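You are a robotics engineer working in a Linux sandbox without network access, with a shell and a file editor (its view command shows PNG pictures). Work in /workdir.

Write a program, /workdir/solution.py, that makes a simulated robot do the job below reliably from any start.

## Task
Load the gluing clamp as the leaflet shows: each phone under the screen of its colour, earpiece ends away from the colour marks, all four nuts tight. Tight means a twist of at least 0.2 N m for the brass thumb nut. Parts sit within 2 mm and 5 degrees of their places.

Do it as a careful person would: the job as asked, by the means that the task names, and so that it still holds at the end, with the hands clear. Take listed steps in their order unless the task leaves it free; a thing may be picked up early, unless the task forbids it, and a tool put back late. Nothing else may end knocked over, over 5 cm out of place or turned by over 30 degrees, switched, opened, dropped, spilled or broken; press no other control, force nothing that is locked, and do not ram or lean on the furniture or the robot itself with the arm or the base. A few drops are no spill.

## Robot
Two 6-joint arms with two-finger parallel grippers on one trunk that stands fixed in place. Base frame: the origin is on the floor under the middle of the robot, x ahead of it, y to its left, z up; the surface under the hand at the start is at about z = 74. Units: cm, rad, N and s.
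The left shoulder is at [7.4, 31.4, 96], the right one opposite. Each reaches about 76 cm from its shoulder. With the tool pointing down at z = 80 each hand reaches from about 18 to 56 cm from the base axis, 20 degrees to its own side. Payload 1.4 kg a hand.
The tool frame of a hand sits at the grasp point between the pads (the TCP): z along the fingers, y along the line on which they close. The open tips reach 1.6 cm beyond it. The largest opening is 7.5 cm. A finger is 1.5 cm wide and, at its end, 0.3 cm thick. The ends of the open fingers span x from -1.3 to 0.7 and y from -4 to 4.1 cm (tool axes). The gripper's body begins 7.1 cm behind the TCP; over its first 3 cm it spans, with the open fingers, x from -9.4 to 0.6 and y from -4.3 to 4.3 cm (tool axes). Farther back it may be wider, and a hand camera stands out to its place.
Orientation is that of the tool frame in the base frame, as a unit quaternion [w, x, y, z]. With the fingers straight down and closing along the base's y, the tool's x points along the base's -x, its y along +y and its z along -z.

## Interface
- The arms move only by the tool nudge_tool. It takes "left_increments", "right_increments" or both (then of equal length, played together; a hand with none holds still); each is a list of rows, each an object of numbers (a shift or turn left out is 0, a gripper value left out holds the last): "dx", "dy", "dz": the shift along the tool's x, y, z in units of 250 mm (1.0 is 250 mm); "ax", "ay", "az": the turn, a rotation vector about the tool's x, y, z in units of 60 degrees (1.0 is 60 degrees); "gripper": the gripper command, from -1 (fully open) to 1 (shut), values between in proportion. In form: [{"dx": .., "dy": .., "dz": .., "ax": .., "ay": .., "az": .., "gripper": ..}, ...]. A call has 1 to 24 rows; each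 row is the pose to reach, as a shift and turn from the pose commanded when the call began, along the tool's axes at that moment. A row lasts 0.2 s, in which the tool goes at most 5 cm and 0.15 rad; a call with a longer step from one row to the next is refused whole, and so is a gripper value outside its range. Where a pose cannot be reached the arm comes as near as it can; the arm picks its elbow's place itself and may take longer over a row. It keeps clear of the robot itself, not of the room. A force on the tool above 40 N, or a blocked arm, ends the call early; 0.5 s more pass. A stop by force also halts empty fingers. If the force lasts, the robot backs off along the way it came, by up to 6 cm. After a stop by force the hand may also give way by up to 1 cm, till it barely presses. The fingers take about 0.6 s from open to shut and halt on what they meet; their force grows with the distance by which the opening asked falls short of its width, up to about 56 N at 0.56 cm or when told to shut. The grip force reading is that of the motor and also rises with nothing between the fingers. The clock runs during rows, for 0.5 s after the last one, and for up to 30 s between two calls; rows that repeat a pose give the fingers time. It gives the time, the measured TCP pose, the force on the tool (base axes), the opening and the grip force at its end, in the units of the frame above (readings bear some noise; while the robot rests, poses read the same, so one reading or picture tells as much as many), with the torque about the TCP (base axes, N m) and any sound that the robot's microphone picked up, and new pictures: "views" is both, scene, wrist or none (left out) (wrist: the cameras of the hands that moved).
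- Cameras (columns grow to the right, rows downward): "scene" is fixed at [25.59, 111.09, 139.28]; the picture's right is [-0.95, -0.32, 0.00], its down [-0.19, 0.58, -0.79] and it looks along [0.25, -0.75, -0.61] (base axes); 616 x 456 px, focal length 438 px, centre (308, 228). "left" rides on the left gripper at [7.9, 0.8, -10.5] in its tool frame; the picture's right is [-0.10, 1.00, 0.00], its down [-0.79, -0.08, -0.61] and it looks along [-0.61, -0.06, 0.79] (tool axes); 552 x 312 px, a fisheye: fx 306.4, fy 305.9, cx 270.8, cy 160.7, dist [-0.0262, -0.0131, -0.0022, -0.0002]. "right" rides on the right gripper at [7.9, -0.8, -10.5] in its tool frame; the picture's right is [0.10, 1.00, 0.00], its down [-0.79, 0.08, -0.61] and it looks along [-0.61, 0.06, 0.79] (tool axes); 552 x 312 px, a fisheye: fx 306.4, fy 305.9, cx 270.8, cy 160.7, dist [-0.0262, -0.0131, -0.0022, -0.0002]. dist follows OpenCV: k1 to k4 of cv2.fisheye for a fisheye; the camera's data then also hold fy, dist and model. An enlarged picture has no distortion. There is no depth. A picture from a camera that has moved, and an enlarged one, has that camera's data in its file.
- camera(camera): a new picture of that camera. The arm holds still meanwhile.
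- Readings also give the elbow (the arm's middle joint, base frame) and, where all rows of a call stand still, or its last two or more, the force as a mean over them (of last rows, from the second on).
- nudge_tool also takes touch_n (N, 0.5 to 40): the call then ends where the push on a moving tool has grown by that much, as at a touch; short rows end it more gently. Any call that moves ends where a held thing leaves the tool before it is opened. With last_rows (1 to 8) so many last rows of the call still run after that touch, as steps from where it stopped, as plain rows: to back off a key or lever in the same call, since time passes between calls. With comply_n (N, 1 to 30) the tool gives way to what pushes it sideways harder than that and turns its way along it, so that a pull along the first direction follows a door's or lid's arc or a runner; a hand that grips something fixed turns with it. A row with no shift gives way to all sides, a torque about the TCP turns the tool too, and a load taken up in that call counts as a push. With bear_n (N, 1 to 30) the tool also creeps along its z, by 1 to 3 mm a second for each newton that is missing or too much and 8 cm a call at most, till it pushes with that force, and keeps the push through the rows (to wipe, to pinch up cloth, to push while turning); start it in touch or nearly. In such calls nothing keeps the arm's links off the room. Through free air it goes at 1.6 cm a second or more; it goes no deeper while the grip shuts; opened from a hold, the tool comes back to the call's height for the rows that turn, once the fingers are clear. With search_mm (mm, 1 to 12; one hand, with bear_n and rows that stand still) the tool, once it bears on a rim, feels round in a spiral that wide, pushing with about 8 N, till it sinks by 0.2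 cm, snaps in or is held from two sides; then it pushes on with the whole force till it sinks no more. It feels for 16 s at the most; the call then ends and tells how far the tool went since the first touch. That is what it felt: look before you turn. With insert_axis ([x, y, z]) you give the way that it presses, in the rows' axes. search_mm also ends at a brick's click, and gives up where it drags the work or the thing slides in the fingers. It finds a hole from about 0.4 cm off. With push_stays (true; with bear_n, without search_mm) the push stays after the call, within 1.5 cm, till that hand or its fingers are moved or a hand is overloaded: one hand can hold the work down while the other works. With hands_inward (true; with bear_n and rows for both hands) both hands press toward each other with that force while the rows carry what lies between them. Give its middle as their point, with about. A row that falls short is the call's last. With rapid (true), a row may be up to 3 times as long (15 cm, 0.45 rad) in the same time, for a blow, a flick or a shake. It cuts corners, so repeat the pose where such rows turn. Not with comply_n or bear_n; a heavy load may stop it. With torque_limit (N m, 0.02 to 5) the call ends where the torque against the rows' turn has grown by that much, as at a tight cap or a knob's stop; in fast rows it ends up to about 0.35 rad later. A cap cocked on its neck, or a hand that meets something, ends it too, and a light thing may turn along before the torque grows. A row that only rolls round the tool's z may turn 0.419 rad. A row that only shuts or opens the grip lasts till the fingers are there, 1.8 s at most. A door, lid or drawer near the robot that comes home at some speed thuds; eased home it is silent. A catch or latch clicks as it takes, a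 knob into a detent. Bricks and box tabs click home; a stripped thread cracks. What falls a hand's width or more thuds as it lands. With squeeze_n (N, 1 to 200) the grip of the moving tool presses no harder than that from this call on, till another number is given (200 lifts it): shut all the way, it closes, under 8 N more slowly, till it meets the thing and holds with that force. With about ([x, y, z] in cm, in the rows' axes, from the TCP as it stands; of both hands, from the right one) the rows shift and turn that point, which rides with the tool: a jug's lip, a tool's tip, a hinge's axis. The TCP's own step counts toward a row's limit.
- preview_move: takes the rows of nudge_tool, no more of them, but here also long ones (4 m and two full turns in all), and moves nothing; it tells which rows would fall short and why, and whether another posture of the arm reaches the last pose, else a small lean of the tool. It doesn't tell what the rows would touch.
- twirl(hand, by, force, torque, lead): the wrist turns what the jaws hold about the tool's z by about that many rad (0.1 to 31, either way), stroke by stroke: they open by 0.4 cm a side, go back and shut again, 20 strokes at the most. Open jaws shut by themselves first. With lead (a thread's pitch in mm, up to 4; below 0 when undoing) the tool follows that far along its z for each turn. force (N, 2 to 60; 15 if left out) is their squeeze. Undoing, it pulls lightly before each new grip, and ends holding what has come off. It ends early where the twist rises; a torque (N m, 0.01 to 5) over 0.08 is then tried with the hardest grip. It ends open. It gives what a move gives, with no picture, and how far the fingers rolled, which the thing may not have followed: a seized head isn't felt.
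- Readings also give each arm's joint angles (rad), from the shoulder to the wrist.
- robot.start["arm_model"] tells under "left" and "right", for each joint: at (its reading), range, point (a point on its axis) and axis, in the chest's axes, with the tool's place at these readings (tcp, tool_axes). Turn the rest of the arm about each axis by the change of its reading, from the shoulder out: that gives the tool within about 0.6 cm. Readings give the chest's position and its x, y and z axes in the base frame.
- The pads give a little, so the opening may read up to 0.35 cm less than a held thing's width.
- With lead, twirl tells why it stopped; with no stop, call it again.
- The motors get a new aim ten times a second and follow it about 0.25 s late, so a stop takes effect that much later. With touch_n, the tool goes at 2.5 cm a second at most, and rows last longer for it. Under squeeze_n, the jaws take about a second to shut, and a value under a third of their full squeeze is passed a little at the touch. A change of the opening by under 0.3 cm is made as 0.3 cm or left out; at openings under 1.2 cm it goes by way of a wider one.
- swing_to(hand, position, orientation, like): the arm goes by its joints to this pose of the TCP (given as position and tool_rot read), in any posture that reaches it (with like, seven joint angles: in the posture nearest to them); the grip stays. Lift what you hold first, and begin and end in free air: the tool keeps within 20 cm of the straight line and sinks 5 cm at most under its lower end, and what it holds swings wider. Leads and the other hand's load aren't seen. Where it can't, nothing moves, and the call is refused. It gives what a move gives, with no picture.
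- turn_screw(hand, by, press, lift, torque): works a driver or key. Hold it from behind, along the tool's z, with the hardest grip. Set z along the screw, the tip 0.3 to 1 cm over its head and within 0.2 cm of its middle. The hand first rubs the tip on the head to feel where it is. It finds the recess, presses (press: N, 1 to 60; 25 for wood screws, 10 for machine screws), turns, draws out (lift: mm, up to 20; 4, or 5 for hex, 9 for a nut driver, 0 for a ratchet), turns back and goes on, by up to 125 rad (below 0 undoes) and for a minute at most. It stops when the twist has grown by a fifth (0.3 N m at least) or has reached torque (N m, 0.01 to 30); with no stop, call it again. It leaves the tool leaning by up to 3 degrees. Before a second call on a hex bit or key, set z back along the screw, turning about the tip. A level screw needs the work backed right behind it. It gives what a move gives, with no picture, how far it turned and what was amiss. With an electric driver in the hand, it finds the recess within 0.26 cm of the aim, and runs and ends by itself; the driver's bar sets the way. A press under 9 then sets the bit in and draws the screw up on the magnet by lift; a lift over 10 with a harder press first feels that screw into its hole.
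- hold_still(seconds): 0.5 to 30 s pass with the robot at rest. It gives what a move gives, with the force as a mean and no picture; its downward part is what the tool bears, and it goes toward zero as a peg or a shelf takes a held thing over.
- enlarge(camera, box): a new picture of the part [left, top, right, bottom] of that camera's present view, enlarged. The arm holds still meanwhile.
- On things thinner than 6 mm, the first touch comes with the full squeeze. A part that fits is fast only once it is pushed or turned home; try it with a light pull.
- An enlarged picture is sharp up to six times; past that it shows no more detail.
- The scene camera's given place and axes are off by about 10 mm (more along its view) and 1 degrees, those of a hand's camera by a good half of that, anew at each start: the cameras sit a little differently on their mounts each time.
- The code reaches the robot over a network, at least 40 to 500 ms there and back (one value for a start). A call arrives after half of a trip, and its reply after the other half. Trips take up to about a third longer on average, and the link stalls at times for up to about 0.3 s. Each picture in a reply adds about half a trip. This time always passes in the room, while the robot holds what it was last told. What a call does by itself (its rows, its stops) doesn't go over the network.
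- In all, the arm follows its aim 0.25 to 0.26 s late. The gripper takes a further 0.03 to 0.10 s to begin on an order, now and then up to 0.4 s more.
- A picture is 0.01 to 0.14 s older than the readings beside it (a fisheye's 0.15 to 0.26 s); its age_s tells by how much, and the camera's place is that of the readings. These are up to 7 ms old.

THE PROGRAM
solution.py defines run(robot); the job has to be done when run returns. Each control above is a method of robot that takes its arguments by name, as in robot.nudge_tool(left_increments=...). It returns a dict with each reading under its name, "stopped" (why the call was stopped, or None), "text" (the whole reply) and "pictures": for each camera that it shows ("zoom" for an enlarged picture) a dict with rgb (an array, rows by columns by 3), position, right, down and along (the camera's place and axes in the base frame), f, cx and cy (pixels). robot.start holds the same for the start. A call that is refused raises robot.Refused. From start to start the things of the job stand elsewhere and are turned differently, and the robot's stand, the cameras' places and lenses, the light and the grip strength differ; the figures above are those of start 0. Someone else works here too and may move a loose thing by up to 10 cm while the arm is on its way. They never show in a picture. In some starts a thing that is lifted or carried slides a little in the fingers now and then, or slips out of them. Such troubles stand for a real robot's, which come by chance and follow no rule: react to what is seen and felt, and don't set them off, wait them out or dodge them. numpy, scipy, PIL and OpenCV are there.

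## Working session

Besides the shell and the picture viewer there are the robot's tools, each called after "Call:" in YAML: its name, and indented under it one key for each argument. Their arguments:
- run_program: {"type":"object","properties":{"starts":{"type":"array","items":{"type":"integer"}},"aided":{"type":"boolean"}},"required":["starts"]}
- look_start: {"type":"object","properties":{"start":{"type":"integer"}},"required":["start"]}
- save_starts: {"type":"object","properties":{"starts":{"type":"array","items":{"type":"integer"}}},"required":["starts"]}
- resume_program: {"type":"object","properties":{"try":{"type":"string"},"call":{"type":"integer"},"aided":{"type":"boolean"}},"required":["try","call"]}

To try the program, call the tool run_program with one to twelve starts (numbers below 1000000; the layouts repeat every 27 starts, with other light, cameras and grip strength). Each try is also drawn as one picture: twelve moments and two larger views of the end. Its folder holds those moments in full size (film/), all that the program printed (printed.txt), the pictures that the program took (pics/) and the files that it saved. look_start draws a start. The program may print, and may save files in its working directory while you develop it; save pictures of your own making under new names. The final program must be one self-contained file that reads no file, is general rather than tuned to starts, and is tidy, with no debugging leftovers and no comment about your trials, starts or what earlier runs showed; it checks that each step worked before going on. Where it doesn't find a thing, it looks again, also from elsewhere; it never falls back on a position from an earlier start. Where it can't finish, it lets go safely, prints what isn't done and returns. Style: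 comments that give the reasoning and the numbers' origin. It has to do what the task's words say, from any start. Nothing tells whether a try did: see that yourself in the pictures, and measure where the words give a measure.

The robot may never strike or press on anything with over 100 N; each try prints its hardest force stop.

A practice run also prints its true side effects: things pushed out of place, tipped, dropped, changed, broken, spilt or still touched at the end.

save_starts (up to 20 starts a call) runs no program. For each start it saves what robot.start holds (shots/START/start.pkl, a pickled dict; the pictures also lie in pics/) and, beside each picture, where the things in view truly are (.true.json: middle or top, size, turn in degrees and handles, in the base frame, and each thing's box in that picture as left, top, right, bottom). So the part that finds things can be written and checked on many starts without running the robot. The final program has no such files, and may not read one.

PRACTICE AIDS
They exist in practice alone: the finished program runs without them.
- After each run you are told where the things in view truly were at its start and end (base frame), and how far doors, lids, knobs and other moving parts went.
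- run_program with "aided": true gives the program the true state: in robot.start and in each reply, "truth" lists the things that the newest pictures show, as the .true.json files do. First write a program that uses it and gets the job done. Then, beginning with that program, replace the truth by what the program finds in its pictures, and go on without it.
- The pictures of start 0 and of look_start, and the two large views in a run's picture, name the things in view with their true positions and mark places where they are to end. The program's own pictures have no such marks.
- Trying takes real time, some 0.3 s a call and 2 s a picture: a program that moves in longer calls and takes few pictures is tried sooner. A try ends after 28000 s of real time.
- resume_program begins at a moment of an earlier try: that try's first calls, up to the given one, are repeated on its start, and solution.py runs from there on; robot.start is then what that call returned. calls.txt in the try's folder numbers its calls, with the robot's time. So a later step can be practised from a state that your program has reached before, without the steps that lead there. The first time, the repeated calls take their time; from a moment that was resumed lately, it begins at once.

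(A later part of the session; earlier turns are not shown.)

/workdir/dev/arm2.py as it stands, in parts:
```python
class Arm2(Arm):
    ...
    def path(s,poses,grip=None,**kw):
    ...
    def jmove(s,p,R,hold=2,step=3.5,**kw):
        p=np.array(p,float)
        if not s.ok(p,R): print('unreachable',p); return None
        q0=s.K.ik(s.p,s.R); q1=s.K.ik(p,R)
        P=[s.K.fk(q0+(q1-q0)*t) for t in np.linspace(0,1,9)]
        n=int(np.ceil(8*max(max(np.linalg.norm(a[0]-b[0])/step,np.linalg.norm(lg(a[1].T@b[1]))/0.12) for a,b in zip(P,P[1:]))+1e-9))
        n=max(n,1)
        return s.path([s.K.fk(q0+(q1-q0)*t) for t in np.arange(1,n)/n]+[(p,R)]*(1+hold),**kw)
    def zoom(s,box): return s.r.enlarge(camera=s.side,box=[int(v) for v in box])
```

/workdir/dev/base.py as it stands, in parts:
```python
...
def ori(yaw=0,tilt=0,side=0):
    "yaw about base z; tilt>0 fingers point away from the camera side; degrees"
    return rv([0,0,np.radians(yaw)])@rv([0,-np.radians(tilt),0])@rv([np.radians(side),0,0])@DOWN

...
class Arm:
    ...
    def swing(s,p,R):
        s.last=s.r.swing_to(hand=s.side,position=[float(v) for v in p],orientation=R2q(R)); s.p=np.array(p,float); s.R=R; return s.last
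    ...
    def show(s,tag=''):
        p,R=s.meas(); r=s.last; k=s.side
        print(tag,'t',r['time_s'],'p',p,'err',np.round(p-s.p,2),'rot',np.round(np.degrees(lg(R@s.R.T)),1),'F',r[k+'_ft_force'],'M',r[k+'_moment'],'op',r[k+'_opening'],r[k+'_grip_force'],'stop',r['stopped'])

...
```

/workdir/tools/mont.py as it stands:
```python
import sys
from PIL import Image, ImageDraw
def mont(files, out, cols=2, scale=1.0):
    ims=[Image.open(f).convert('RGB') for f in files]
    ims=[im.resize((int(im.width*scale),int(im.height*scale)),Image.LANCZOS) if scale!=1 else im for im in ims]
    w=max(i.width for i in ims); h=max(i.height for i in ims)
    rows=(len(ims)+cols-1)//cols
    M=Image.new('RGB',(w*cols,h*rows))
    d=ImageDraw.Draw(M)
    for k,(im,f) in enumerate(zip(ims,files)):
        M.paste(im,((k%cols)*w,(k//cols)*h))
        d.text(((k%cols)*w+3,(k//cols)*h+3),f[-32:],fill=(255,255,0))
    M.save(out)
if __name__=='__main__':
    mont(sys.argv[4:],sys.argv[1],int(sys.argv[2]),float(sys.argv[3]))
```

View /workdir/tmp/a.png

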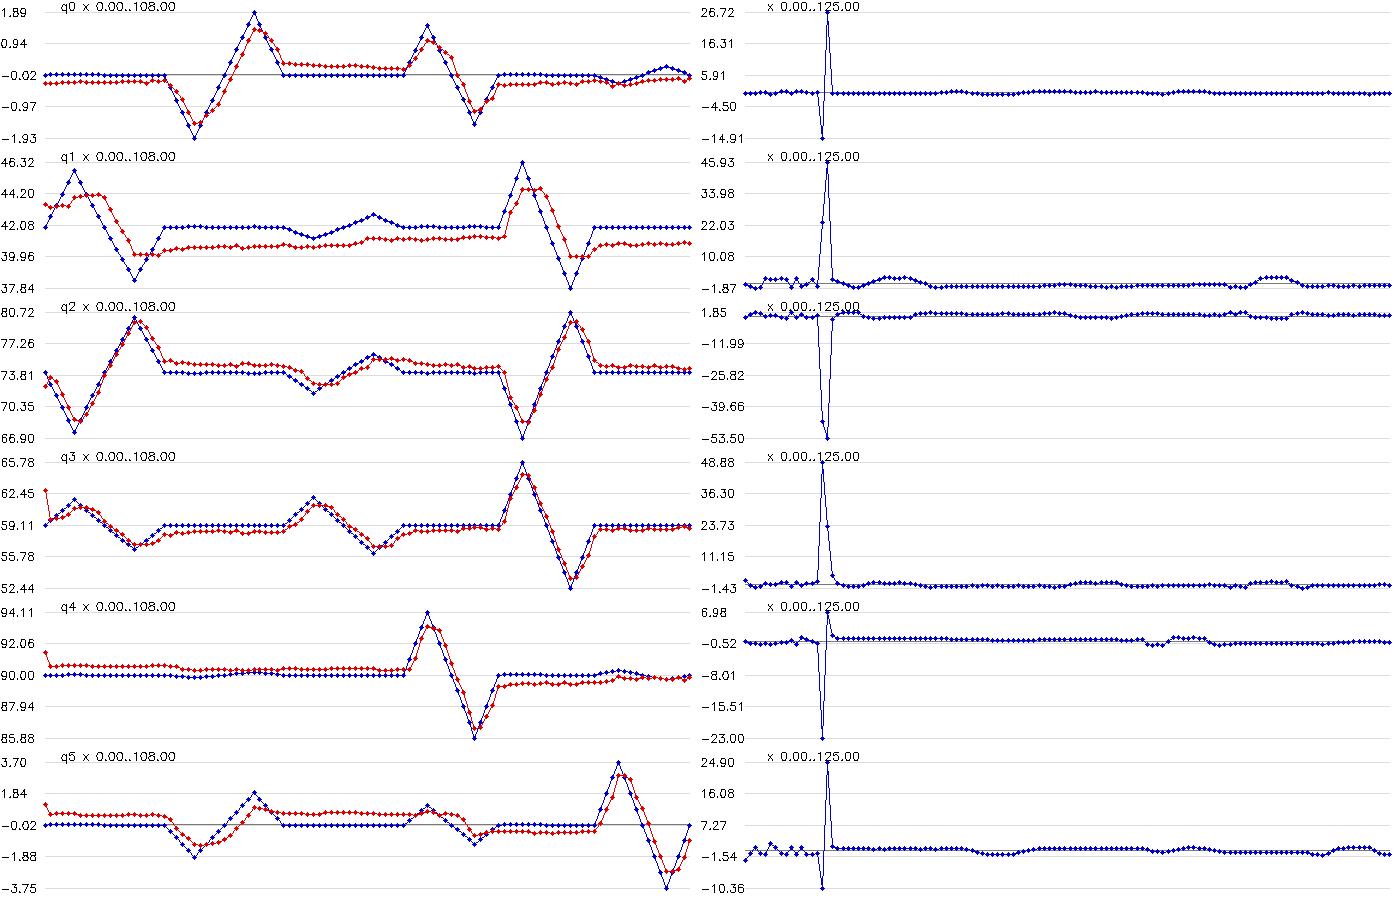

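View /workdir/tmp/b.png

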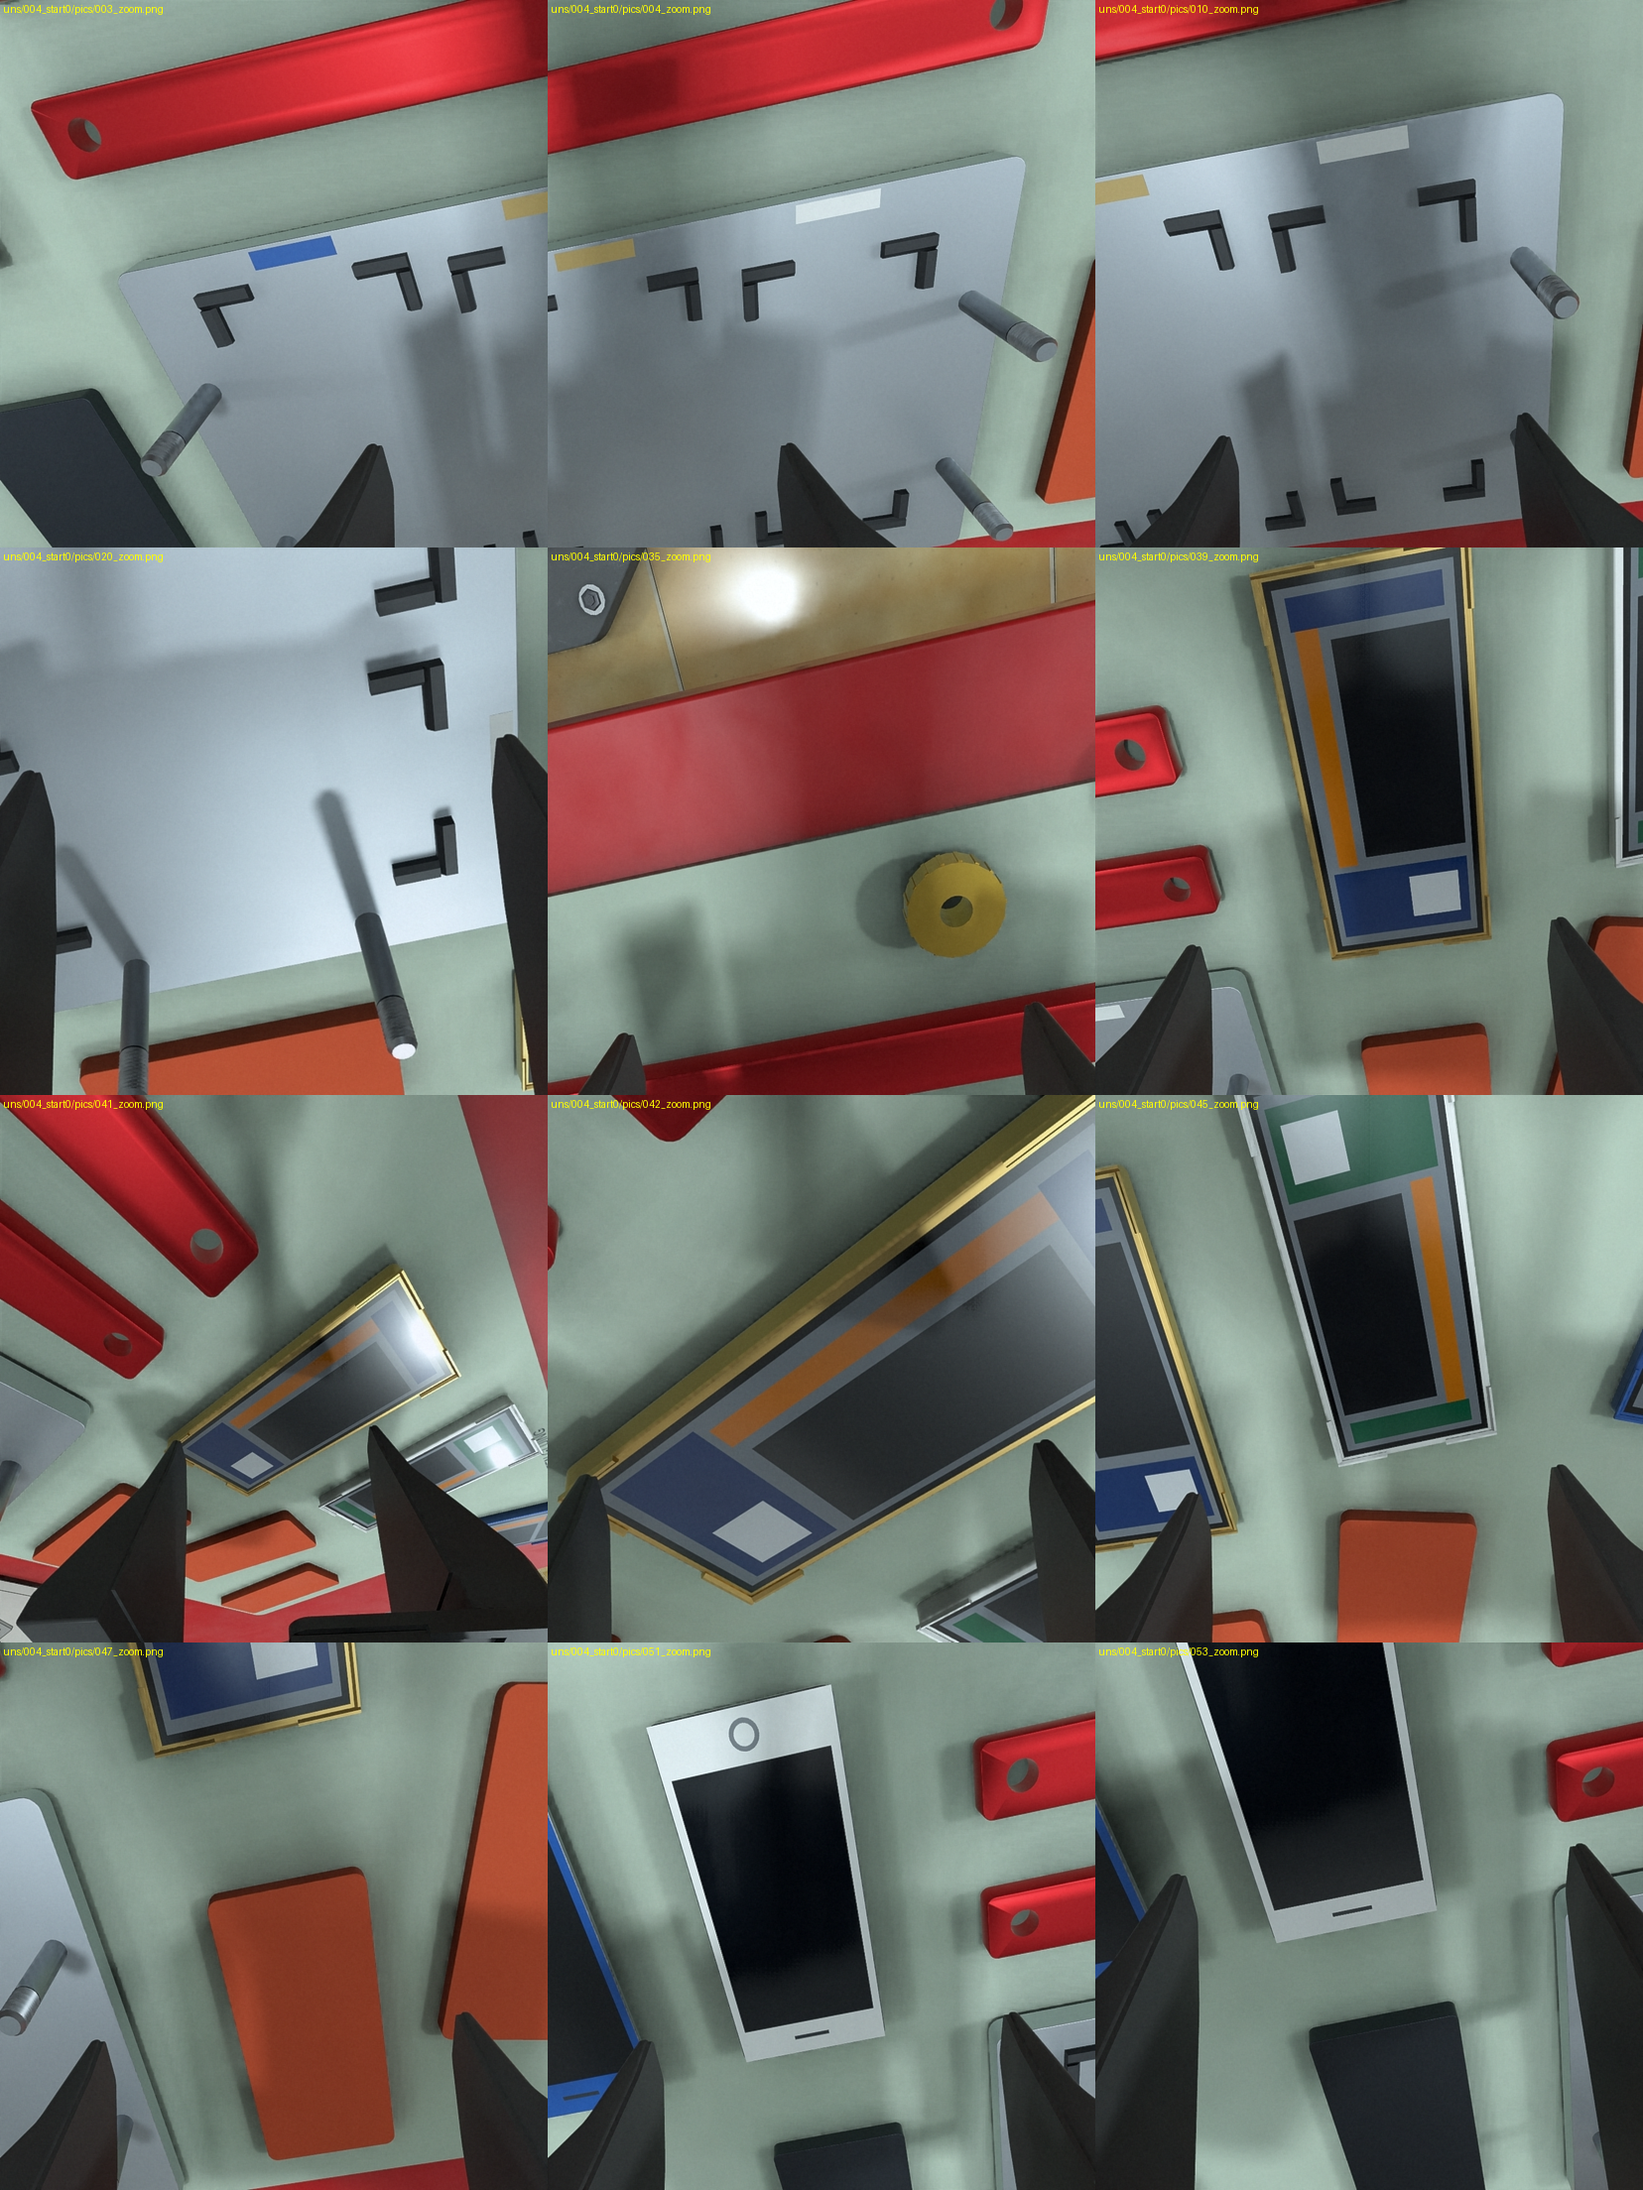

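```bash
cd /workdir; for i in 003 004 010 041 039; do cat runs/004_start0/pics/${i}_zoom.json; echo; done; cat runs/004_start0/pics/002_left.json; echo
cat > dev/e3.py <<'EOF'
def experiment(robot):
    L=Arm2(robot,'left'); Rr=Arm2(robot,'right')
    Rr.swing((25,-35,95),ori())
    L.swing((30,45,92),ori()); L.show('sw')
    def look(A,p,R,boxes=()):
        r=A.jmove(p,R,views='wrist'); A.show(str(len(robot.L)-1))
        if r is None: return
        for b in boxes: A.zoom(b)
    look(L,(46,30,88),ori(0,0))
    look(L,(46,30,80),ori(0,10),[(0,0,552,312),(230,60,330,160),(140,60,240,160),(320,60,420,160)])
    look(L,(46,30,86),ori(0,10))
    look(L,(36,51,85),ori(0,0))
    look(L,(30,51,78.5),ori(0,25),[(180,90,290,200),(270,90,380,200)])
    look(L,(30,30,86),ori(0,25))
    look(L,(30,9,86),ori(0,25))
    look(L,(29,9,79),ori(0,40),[(160,60,380,280)])
    look(L,(30,9,86),ori(0,25))
    look(L,(37,17,86),ori(-90,0))
    look(L,(37,18,80),ori(-90,30),[(100,40,450,312)])
    look(L,(37,25,88),ori(0,0))
    look(L,(47.7,43.2,86),ori(0,0),[(170,0,380,210)])
    look(L,(47.7,43.2,80),ori(0,0),[(170,50,380,260)])
    L.path([(L.p,L.R)]*5,grip=1,squeeze_n=20,views='both'); L.show('grip')
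    for i in range(8):
        L.path([(L.p-[0.5,0,0],L.R)]*2); L.show('pull')
    L.path([(L.p,L.R)],views='both')
    L.path([(L.p+[0.5,0,0],L.R)]*5,grip=-1)
    look(L,(46,43,88),ori(0,0))
EOF
cat dev/base.py dev/kin.py dev/arm2.py dev/e3.py > solution.py
```

```text
{"position": [37.82, 30.81, 98.88], "right": [0.1084, 0.9941, -0.0073], "down": [0.7738, -0.0797, 0.6284], "along": [0.624, -0.0738, -0.7779], "f": 733.7, "cx": 553.7, "cy": 504.4, "age_s": 0.215}
{"position": [37.82, 30.81, 98.88], "right": [0.1083, 0.9941, -0.0073], "down": [0.7738, -0.0796, 0.6284], "along": [0.624, -0.0737, -0.7779], "f": 649.9, "cx": 49.1, "cy": 523.6, "age_s": 0.245}
{"position": [41.88, 38.49, 95.05], "right": [0.0817, 0.9967, 0.0009], "down": [0.7723, -0.0638, 0.632], "along": [0.63, -0.051, -0.7749], "f": 561.8, "cx": 264.9, "cy": 482.6, "age_s": 0.237}
{"position": [31.63, 41.55, 86.63], "right": [-0.8006, 0.5978, 0.0394], "down": [0.3616, 0.4296, 0.8275], "along": [0.4777, 0.6768, -0.5601], "f": 368.7, "cx": 266.6, "cy": 376.4, "age_s": 0.242}
{"position": [29.58, 51.36, 95.95], "right": [0.0828, 0.9965, 0.0152], "down": [0.7802, -0.0743, 0.6211], "along": [0.6199, -0.0396, -0.7836], "f": 684.9, "cx": 263.5, "cy": 453.7, "age_s": 0.225}
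{"position": [37.83, 30.82, 98.87], "right": [0.109, 0.9941, -0.0072], "down": [0.7734, -0.0802, 0.6288], "along": [0.6245, -0.0742, -0.7776], "f": 306.4, "cx": 270.8, "cy": 160.7, "fy": 305.9, "dist": [-0.0262, -0.0131, -0.0022, -0.0002], "model": "fisheye", "age_s": 0.243}
```

Call:
run_program:
  starts: [0]

```text
start 0: the program ran to its end; ended at 58 s after 38 calls; force stops 0; side effects: none; picture: runs/005_start0/film.png
truly, at the start (base frame, cm): gluing clamp bed middle [51.7, 30.0, 77.6], turned -90.0 degrees; open white phone middle [35.2, 60.7, 74.8], turned 94.0 degrees; white replacement screen middle [37.1, 9.0, 75.4], turned -90.0 degrees; orange foam pad middle [53.3, 69.0, 74.8], turned -90.0 degrees; black platen middle [53.3, 9.0, 74.8], turned -90.0 degrees; open gold phone middle [37.1, 51.0, 74.8], turned -90.0 degrees; gold replacement screen middle [37.1, -9.0, 75.4], turned -90.0 degrees; orange foam pad middle [49.4, 59.3, 74.8], turned -102.0 degrees; black platen middle [59.9, -4.4, 74.8], turned 83.0 degrees; open blue phone middle [35.8, 73.0, 74.8], turned -110.0 degrees; blue replacement screen middle [37.1, 0.0, 75.4], turned -90.0 degrees; orange foam pad middle [53.3, 51.0, 74.8], turned -90.0 degrees; black platen middle [54.3, -18.8, 74.6], turned 160.0 degrees; red clamp bar middle [39.5, 30.0, 74.9], turned -90.0 degrees; red clamp bar middle [34.9, 30.0, 74.9], turned -90.0 degrees; brass thumb nut middle [28.2, 40.0, 75.1], turned -109.0 degrees
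truly, at the end (base frame, cm): gluing clamp bed middle [51.7, 30.0, 77.6], turned -90.0 degrees; open white phone middle [35.2, 60.7, 74.8], turned 94.0 degrees; white replacement screen middle [37.1, 9.0, 75.4], turned -90.0 degrees; orange foam pad middle [53.3, 69.0, 74.8], turned -90.0 degrees; black platen middle [53.3, 9.0, 74.8], turned -90.0 degrees; open gold phone middle [37.1, 51.0, 74.8], turned -90.0 degrees; gold replacement screen middle [37.1, -9.0, 75.4], turned -90.0 degrees; orange foam pad middle [49.4, 59.3, 74.8], turned -102.0 degrees; black platen middle [59.9, -4.4, 74.8], turned 83.0 degrees; open blue phone middle [35.8, 73.0, 74.8], turned -110.0 degrees; blue replacement screen middle [37.1, 0.0, 75.4], turned -90.0 degrees; orange foam pad middle [53.3, 51.0, 74.8], turned -90.0 degrees; black platen middle [54.3, -18.8, 74.6], turned 160.0 degrees; red clamp bar middle [39.5, 30.0, 74.9], turned -90.0 degrees; red clamp bar middle [34.9, 30.0, 74.9], turned -90.0 degrees; brass thumb nut middle [28.2, 40.0, 75.1], turned -109.0 degrees
 err [ 0.67 -0.3   3.2 ] rot [ 0.6  8.4 -1. ] F [1.0, -0.2, 0.9] M [0.02, 0.04, -0.07] op 7.49 0.1 stop None
18 t 23.4 p [31.58  8.54 88.97] err [ 1.58 -0.46  2.97] rot [-0.1  5.5  0.4] F [-1.9, 1.6, -0.3] M [0.0, -0.06, 0.04] op 7.49 0.0 stop None
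19 t 27.5 p [38.44 16.58 88.16] err [ 1.44 -0.42  2.16] rot [0.7 6.1 0.5] F [-2.9, 0.3, -0.5] M [0.04, -0.04, 0.01] op 7.49 0.0 stop None
20 t 29.7 p [37.58 17.82 81.24] err [ 0.58 -0.18  1.24] rot [1.8 9.1 0.3] F [3.1, -0.5, 0.1] M [0.05, 0.04, 0.05] op 7.49 0.0 stop None
22 t 33.9 p [38.84 24.11 90.3 ] err [ 1.84 -0.89  2.3 ] rot [-0.7  6.1 -1.4] F [-3.5, -0.3, -0.3] M [-0.07, -0.06, -0.02] op 7.49 0.1 stop None
!! left hand out of reach, approached as far as the arm can row 7 (row 7: joint 4 at its end (1 is at the shoulder); short by 3.3 cm and 0.0 rad)
23 t 36.1 p [49.86 39.78 87.57] err [ 2.16 -3.42  1.57] rot [0.8 2.3 0.7] F [-5.5, -1.1, -0.4] M [-0.03, -0.17, 0.04] op 7.49 0.0 stop None
25 t 38.0 p [46.66 39.15 80.73] err [-1.04 -4.05  0.73] rot [-0.8 10.   0.5] F [6.6, 0.2, 0.4] M [0.08, 0.0, 0.04] op 7.49 0.1 stop None
grip t 44.6 p [47.34 39.35 80.37] err [-0.36 -3.85  0.37] rot [-0.3  8.3  0.6] F [2.5, -0.4, -0.7] M [-0.03, -0.03, -0.03] op 0.0 0.1 stop None
pull t 45.8 p [46.74 39.26 80.16] err [-0.46 -3.94  0.16] rot [-0.5  8.9  0.5] F [5.9, 0.1, -1.1] M [-0.02, 0.05, 0.03] op 0.0 0.0 stop None
pull t 46.9 p [46.25 39.2  80.34] err [-0.45 -4.    0.34] rot [-0.5  8.9  0.5] F [6.3, 1.1, -1.5] M [-0.01, 0.02, 0.02] op 0.0 0.0 stop None
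pull t 48.0 p [45.69 39.13 80.37] err [-0.51 -4.07  0.37] rot [-0.6  8.8  0.2] F [4.4, 1.1, -1.4] M [-0.02, 0.05, 0.04] op 0.0 0.0 stop None
pull t 49.0 p [45.32 39.16 80.53] err [-0.38 -4.04  0.53] rot [-0.5  8.7  0.2] F [5.4, 0.6, -1.8] M [0.0, 0.04, 0.02] op 0.0 0.0 stop None
pull t 50.1 p [44.73 39.16 80.58] err [-0.47 -4.04  0.58] rot [-0.6  8.7  0.2] F [5.4, 0.9, -0.5] M [-0.02, 0.0, 0.05] op 0.0 0.1 stop None
pull t 51.2 p [44.36 39.13 80.68] err [-0.34 -4.07  0.68] rot [-0.6  8.6  0.2] F [6.0, 0.6, -1.5] M [-0.02, 0.03, 0.03] op 0.0 0.2 stop None
pull t 52.3 p [43.9  39.16 80.76] err [-0.3  -4.04  0.76] rot [-0.6  8.6  0.2] F [4.1, 0.7, -0.3] M [-0.02, -0.01, 0.02] op 0.0 0.0 stop None
pull t 53.4 p [43.47 39.17 80.83] err [-0.23 -4.03  0.83] rot [-0.6  8.5  0.2] F [5.0, 0.3, -0.7] M [-0.05, 0.03, 0.03] op 0.0 0.1 stop None
38 t 57.8 p [47.68 39.73 89.91] err [ 1.68 -3.27  1.91] rot [0.6 3.9 0. ] F [-6.3, -1.2, -1.1] M [-0.01, -0.12, 0.02] op 7.49 0.0 stop None
```

```bash
cd /workdir; head -12 runs/005_start0/printed.txt | cut -c1-200;  ls runs/005_start0/pics/*zoom.png | xargs -n1 basename | tr '\n' ' '; P=runs/005_start0/pics; python3 tools/mont.py tmp/b.png 3 1 $(ls $P/*zoom.png | head -9)
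```

```text
sw t 2.5 p [29.61 45.08 92.52] err [-0.39  0.08  0.52] rot [-0.2  0.5 -2.4] F [0.3, 0.2, 1.4] M [0.02, 0.03, -0.05] op 7.49 0.1 stop None
3 t 5.2 p [46.05 29.93 88.52] err [ 0.05 -0.07  0.52] rot [-0.6 -1.1 -0.6] F [-4.6, -0.7, -0.6] M [0.0, -0.04, -0.03] op 7.49 0.0 stop None
4 t 7.0 p [45.44 29.95 79.09] err [-0.56 -0.05 -0.91] rot [-0.6  1.9 -0.7] F [4.2, -0.5, -1.4] M [-0.04, 0.04, 0.0] op 7.49 0.0 stop None
9 t 9.5 p [45.62 29.91 85.14] err [-0.38 -0.09 -0.86] rot [-0.6  0.8 -0.7] F [0.1, -0.6, -0.7] M [-0.01, -0.05, -0.02] op 7.49 0.0 stop None
10 t 12.3 p [36.57 51.25 85.03] err [0.57 0.25 0.03] rot [ 0.9 -1.3  0.8] F [0.7, 1.0, 0.9] M [0.02, -0.04, 0.04] op 7.49 0.0 stop None
11 t 14.2 p [29.62 50.57 77.87] err [-0.38 -0.43 -0.63] rot [-0.9  1.9  0.4] F [2.9, 1.7, -1.6] M [-0.03, 0.07, 0.05] op 7.49 0.1 stop None
14 t 17.6 p [30.71 29.91 86.15] err [ 0.71 -0.09  0.15] rot [-0.3 -0.7 -0.9] F [4.0, 1.4, -0.2] M [-0.04, -0.04, -0.06] op 7.49 0.1 stop None
15 t 20.1 p [29.78  9.   86.22] err [-0.22  0.    0.22] rot [-0.6  0.  -1. ] F [-1.6, 1.3, -0.4] M [-0.02, -0.01, -0.04] op 7.49 0.1 stop None
!! left hand out of reach, approached as far as the arm can row 2 (row 2: the arm would meet the robot's body; short by 1.0 cm and 0.035 rad)
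16 t 21.4 p [29.67  8.7  82.2 ] err [ 0.67 -0.3   3.2 ] rot [ 0.6  8.4 -1. ] F [1.0, -0.2, 0.9] M [0.02, 0.04, -0.07] op 7.49 0.1 stop None
18 t 23.4 p [31.58  8.54 88.97] err [ 1.58 -0.46  2.97] rot [-0.1  5.5  0.4] F [-1.9, 1.6, -0.3] M [0.0, -0.06, 0.04] op 7.49 0.0 stop None
19 t 27.5 p [38.44 16.58 88.16] err [ 1.44 -0.42  2.16] rot [0.7 6.1 0.5] F [-2.9, 0.3, -0.5] M [0.04, -0.04, 0.01] op 7.49 0.0 stop None
006_zoom.png 007_zoom.png 008_zoom.png 009_zoom.png 014_zoom.png 015_zoom.png 020_zoom.png 026_zoom.png 030_zoom.png 032_zoom.png 
```

View /workdir/tmp/b.png

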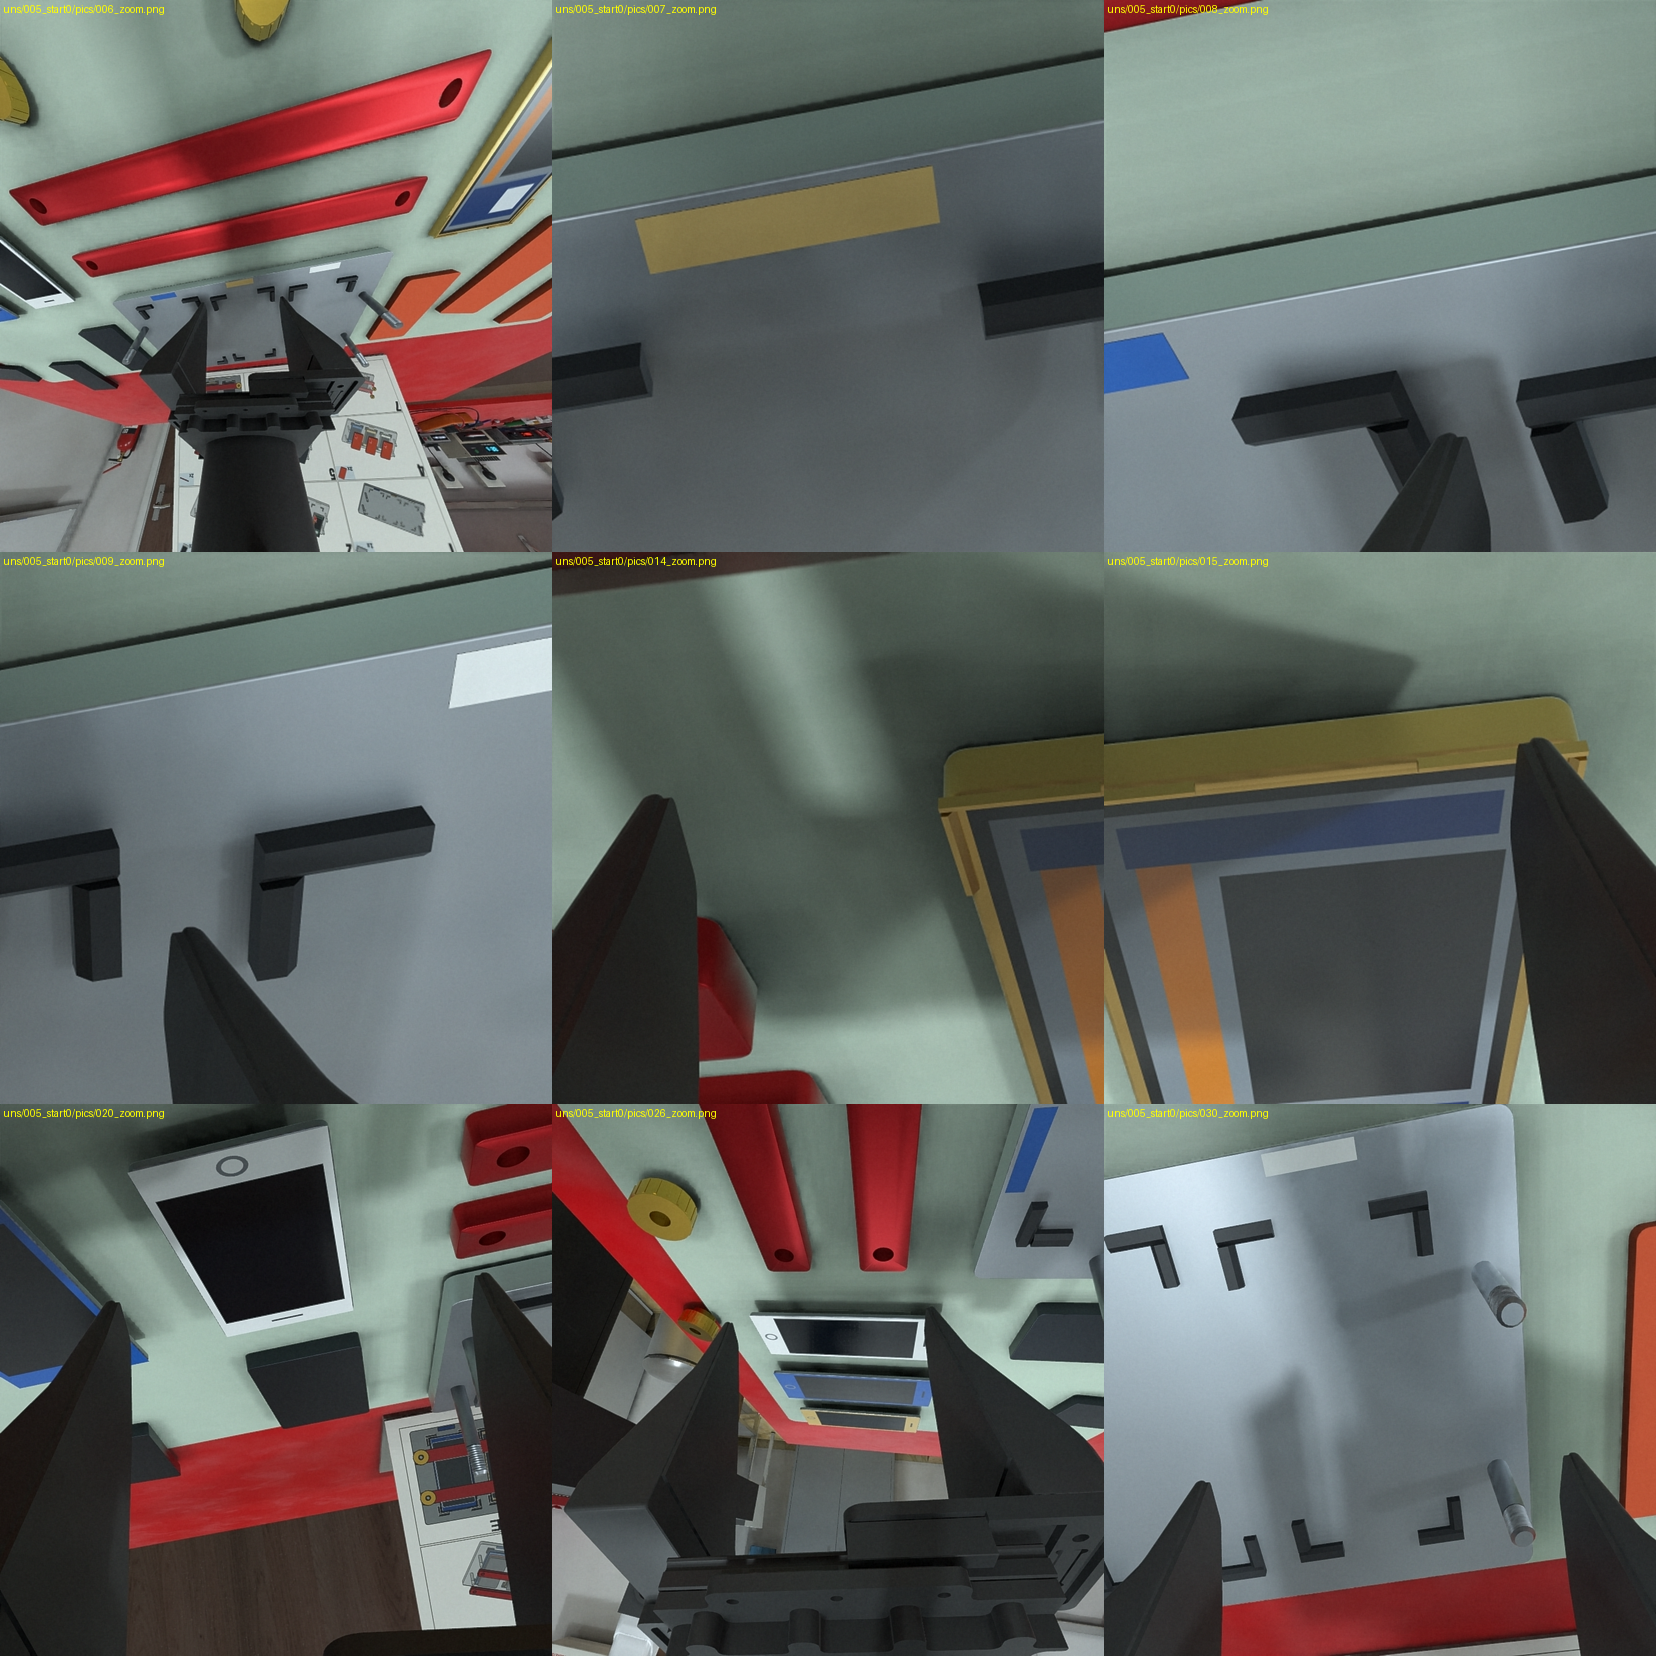

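```bash
cd /workdir; cat > dev/e4.py <<'EOF'
def experiment(robot):
    L=Arm2(robot,'left'); Rr=Arm2(robot,'right')
    Rr.swing((25,-35,95),ori())
    L.swing((35,45,92),ori()); L.show('sw')
    def look(A,p,R,boxes=()):
        r=A.jmove(p,R,views='wrist'); A.show(str(len(robot.L)-1))
        if r is None: return
        for b in boxes: A.zoom(b)
    look(L,(47.7,43.2,86),ori(0,0),[(170,0,380,210)])
    look(L,(48.5,43.2,80.5),ori(0,0),[(170,50,380,260)])
    L.path([(L.p,L.R)]*5,grip=1,squeeze_n=20,views='both'); L.show('grip')
    L.zoom((200,80,350,230))
    for i in range(10):
        L.path([(L.p-[1,0,0],L.R)]*2); L.show('pull')
    L.path([(L.p,L.R)],views='both')
    L.path([(L.p+[2,0,0],L.R),(L.p+[4,0,0],L.R),(L.p+[6,0,0],L.R)])
    L.path([(L.p,L.R)]*5,grip=-1)
    look(L,(44,43,88),ori(0,0))
EOF
cat dev/base.py dev/kin.py dev/arm2.py dev/e4.py > solution.py
```

```text
(no output)
```

Call:
run_program:
  starts: [0]

```text
start 0: the program ran to its end; ended at 31 s after 22 calls; force stops 0; side effects: none; picture: runs/006_start0/film.png
truly, at the start (base frame, cm): gluing clamp bed middle [51.7, 30.0, 77.6], turned -90.0 degrees; open white phone middle [35.2, 60.7, 74.8], turned 94.0 degrees; white replacement screen middle [37.1, 9.0, 75.4], turned -90.0 degrees; orange foam pad middle [53.3, 69.0, 74.8], turned -90.0 degrees; black platen middle [53.3, 9.0, 74.8], turned -90.0 degrees; open gold phone middle [37.1, 51.0, 74.8], turned -90.0 degrees; gold replacement screen middle [37.1, -9.0, 75.4], turned -90.0 degrees; orange foam pad middle [49.4, 59.3, 74.8], turned -102.0 degrees; black platen middle [59.9, -4.4, 74.8], turned 83.0 degrees; open blue phone middle [35.8, 73.0, 74.8], turned -110.0 degrees; blue replacement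 screen middle [37.1, 0.0, 75.4], turned -90.0 degrees; orange foam pad middle [53.3, 51.0, 74.8], turned -90.0 degrees; black platen middle [54.3, -18.8, 74.6], turned 160.0 degrees; red clamp bar middle [39.5, 30.0, 74.9], turned -90.0 degrees; red clamp bar middle [34.9, 30.0, 74.9], turned -90.0 degrees; brass thumb nut middle [28.2, 40.0, 75.1], turned -109.0 degrees
truly, at the end (base frame, cm): gluing clamp bed middle [50.3, 30.4, 77.6], turned -84.0 degrees; open white phone middle [35.2, 60.7, 74.8], turned 94.0 degrees; white replacement screen middle [37.1, 9.0, 75.4], turned -90.0 degrees; orange foam pad middle [53.3, 69.0, 74.8], turned -90.0 degrees; black platen middle [53.3, 9.0, 74.8], turned -90.0 degrees; open gold phone middle [37.1, 51.0, 74.8], turned -90.0 degrees; gold replacement screen middle [37.1, -9.0, 75.4], turned -90.0 degrees; orange foam pad middle [49.4, 59.3, 74.8], turned -102.0 degrees; black platen middle [59.9, -4.4, 74.8], turned 83.0 degrees; open blue phone middle [35.8, 73.0, 74.8], turned -110.0 degrees; blue replacement screen middle [37.1, 0.0, 75.4], turned -90.0 degrees; orange foam pad middle [53.3, 51.0, 74.8], turned -90.0 degrees; black platen middle [54.3, -18.8, 74.6], turned 160.0 degrees; red clamp bar middle [39.5, 30.0, 74.9], turned -90.0 degrees; red clamp bar middle [34.9, 30.0, 74.9], turned -90.0 degrees; brass thumb nut middle [28.2, 40.0, 75.1], turned -109.0 degrees
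sw t 2.6 p [34.12 44.64 91.85] err [-0.88 -0.36 -0.15] rot [-0.6  1.6 -2.9] F [-2.7, -1.4, -0.7] M [0.02, 0.02, -0.06] op 7.49 0.1 stop None
3 t 4.8 p [47.57 43.17 86.4 ] err [-0.13 -0.03  0.4 ] rot [ 0.2 -0.9 -0.6] F [-5.4, -2.2, -0.7] M [0.03, -0.04, -0.03] op 7.49 0.0 stop None
5 t 6.6 p [48.69 43.5  81.46] err [0.19 0.3  0.96] rot [ 0.2 -0.9 -0.5] F [0.5, 0.9, 0.5] M [-0.01, 0.04, -0.03] op 7.49 0.1 stop None
grip t 13.1 p [48.66 43.57 81.41] err [0.16 0.37 0.91] rot [ 0.6 -0.8 -0.6] F [-1.2, -0.1, 3.3] M [-0.12, 0.0, -0.04] op 0.7 39.5 stop None
pull t 14.6 p [48.63 43.67 81.46] err [1.13 0.47 0.96] rot [ 1.  -2.3 -0.5] F [6.6, 2.4, 6.5] M [-0.16, 0.1, -0.03] op 0.7 39.2 stop None
pull t 15.7 p [48.41 43.81 81.5 ] err [1.91 0.61 1.  ] rot [ 1.6 -4.1 -0.5] F [6.1, 1.6, 4.5] M [-0.2, 0.16, -0.04] op 0.7 39.8 stop None
pull t 16.8 p [48.31 43.85 81.55] err [2.81 0.65 1.05] rot [ 2.1 -6.  -0.7] F [7.9, 2.3, 5.6] M [-0.18, 0.17, -0.03] op 0.74 39.4 stop None
pull t 17.9 p [48.24 43.89 81.59] err [3.74 0.69 1.09] rot [ 2.4 -7.7 -0.8] F [8.4, 3.2, 6.3] M [-0.22, 0.14, -0.05] op 0.74 40.0 stop None
pull t 19.0 p [48.15 43.94 81.61] err [4.65 0.74 1.11] rot [ 2.5 -9.6 -0.9] F [9.1, 1.4, 5.5] M [-0.2, 0.12, -0.08] op 0.74 40.1 stop None
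pull t 20.0 p [48.03 43.99 81.69] err [5.53 0.79 1.19] rot [  2.5 -11.6  -1.1] F [9.9, 1.9, 3.6] M [-0.27, 0.12, -0.06] op 0.74 40.5 stop None
pull t 21.1 p [47.98 44.02 81.74] err [6.48 0.82 1.24] rot [  2.8 -13.6  -1.3] F [11.2, 1.5, 4.0] M [-0.24, 0.07, -0.03] op 0.74 40.2 stop None
pull t 22.2 p [47.87 44.08 81.76] err [7.37 0.88 1.26] rot [  3.  -15.4  -1.5] F [11.9, 1.0, 2.0] M [-0.2, 0.08, -0.05] op 0.74 40.4 stop None
pull t 23.3 p [46.11 44.12 81.71] err [6.61 0.92 1.21] rot [  2.4 -14.4  -0.8] F [9.4, 1.0, 3.4] M [-0.25, -0.13, 0.0] op 0.74 40.1 stop None
pull t 24.4 p [46.04 44.16 81.78] err [7.54 0.96 1.28] rot [  2.9 -15.8  -1.4] F [12.8, 1.8, 3.2] M [-0.22, 0.02, -0.05] op 0.74 41.1 stop None
22 t 30.4 p [43.72 43.04 86.75] err [-0.28  0.04 -1.25] rot [-1.1  1.1 -0.2] F [-0.6, -0.1, -2.4] M [-0.04, -0.07, -0.02] op 7.49 0.0 stop None
```

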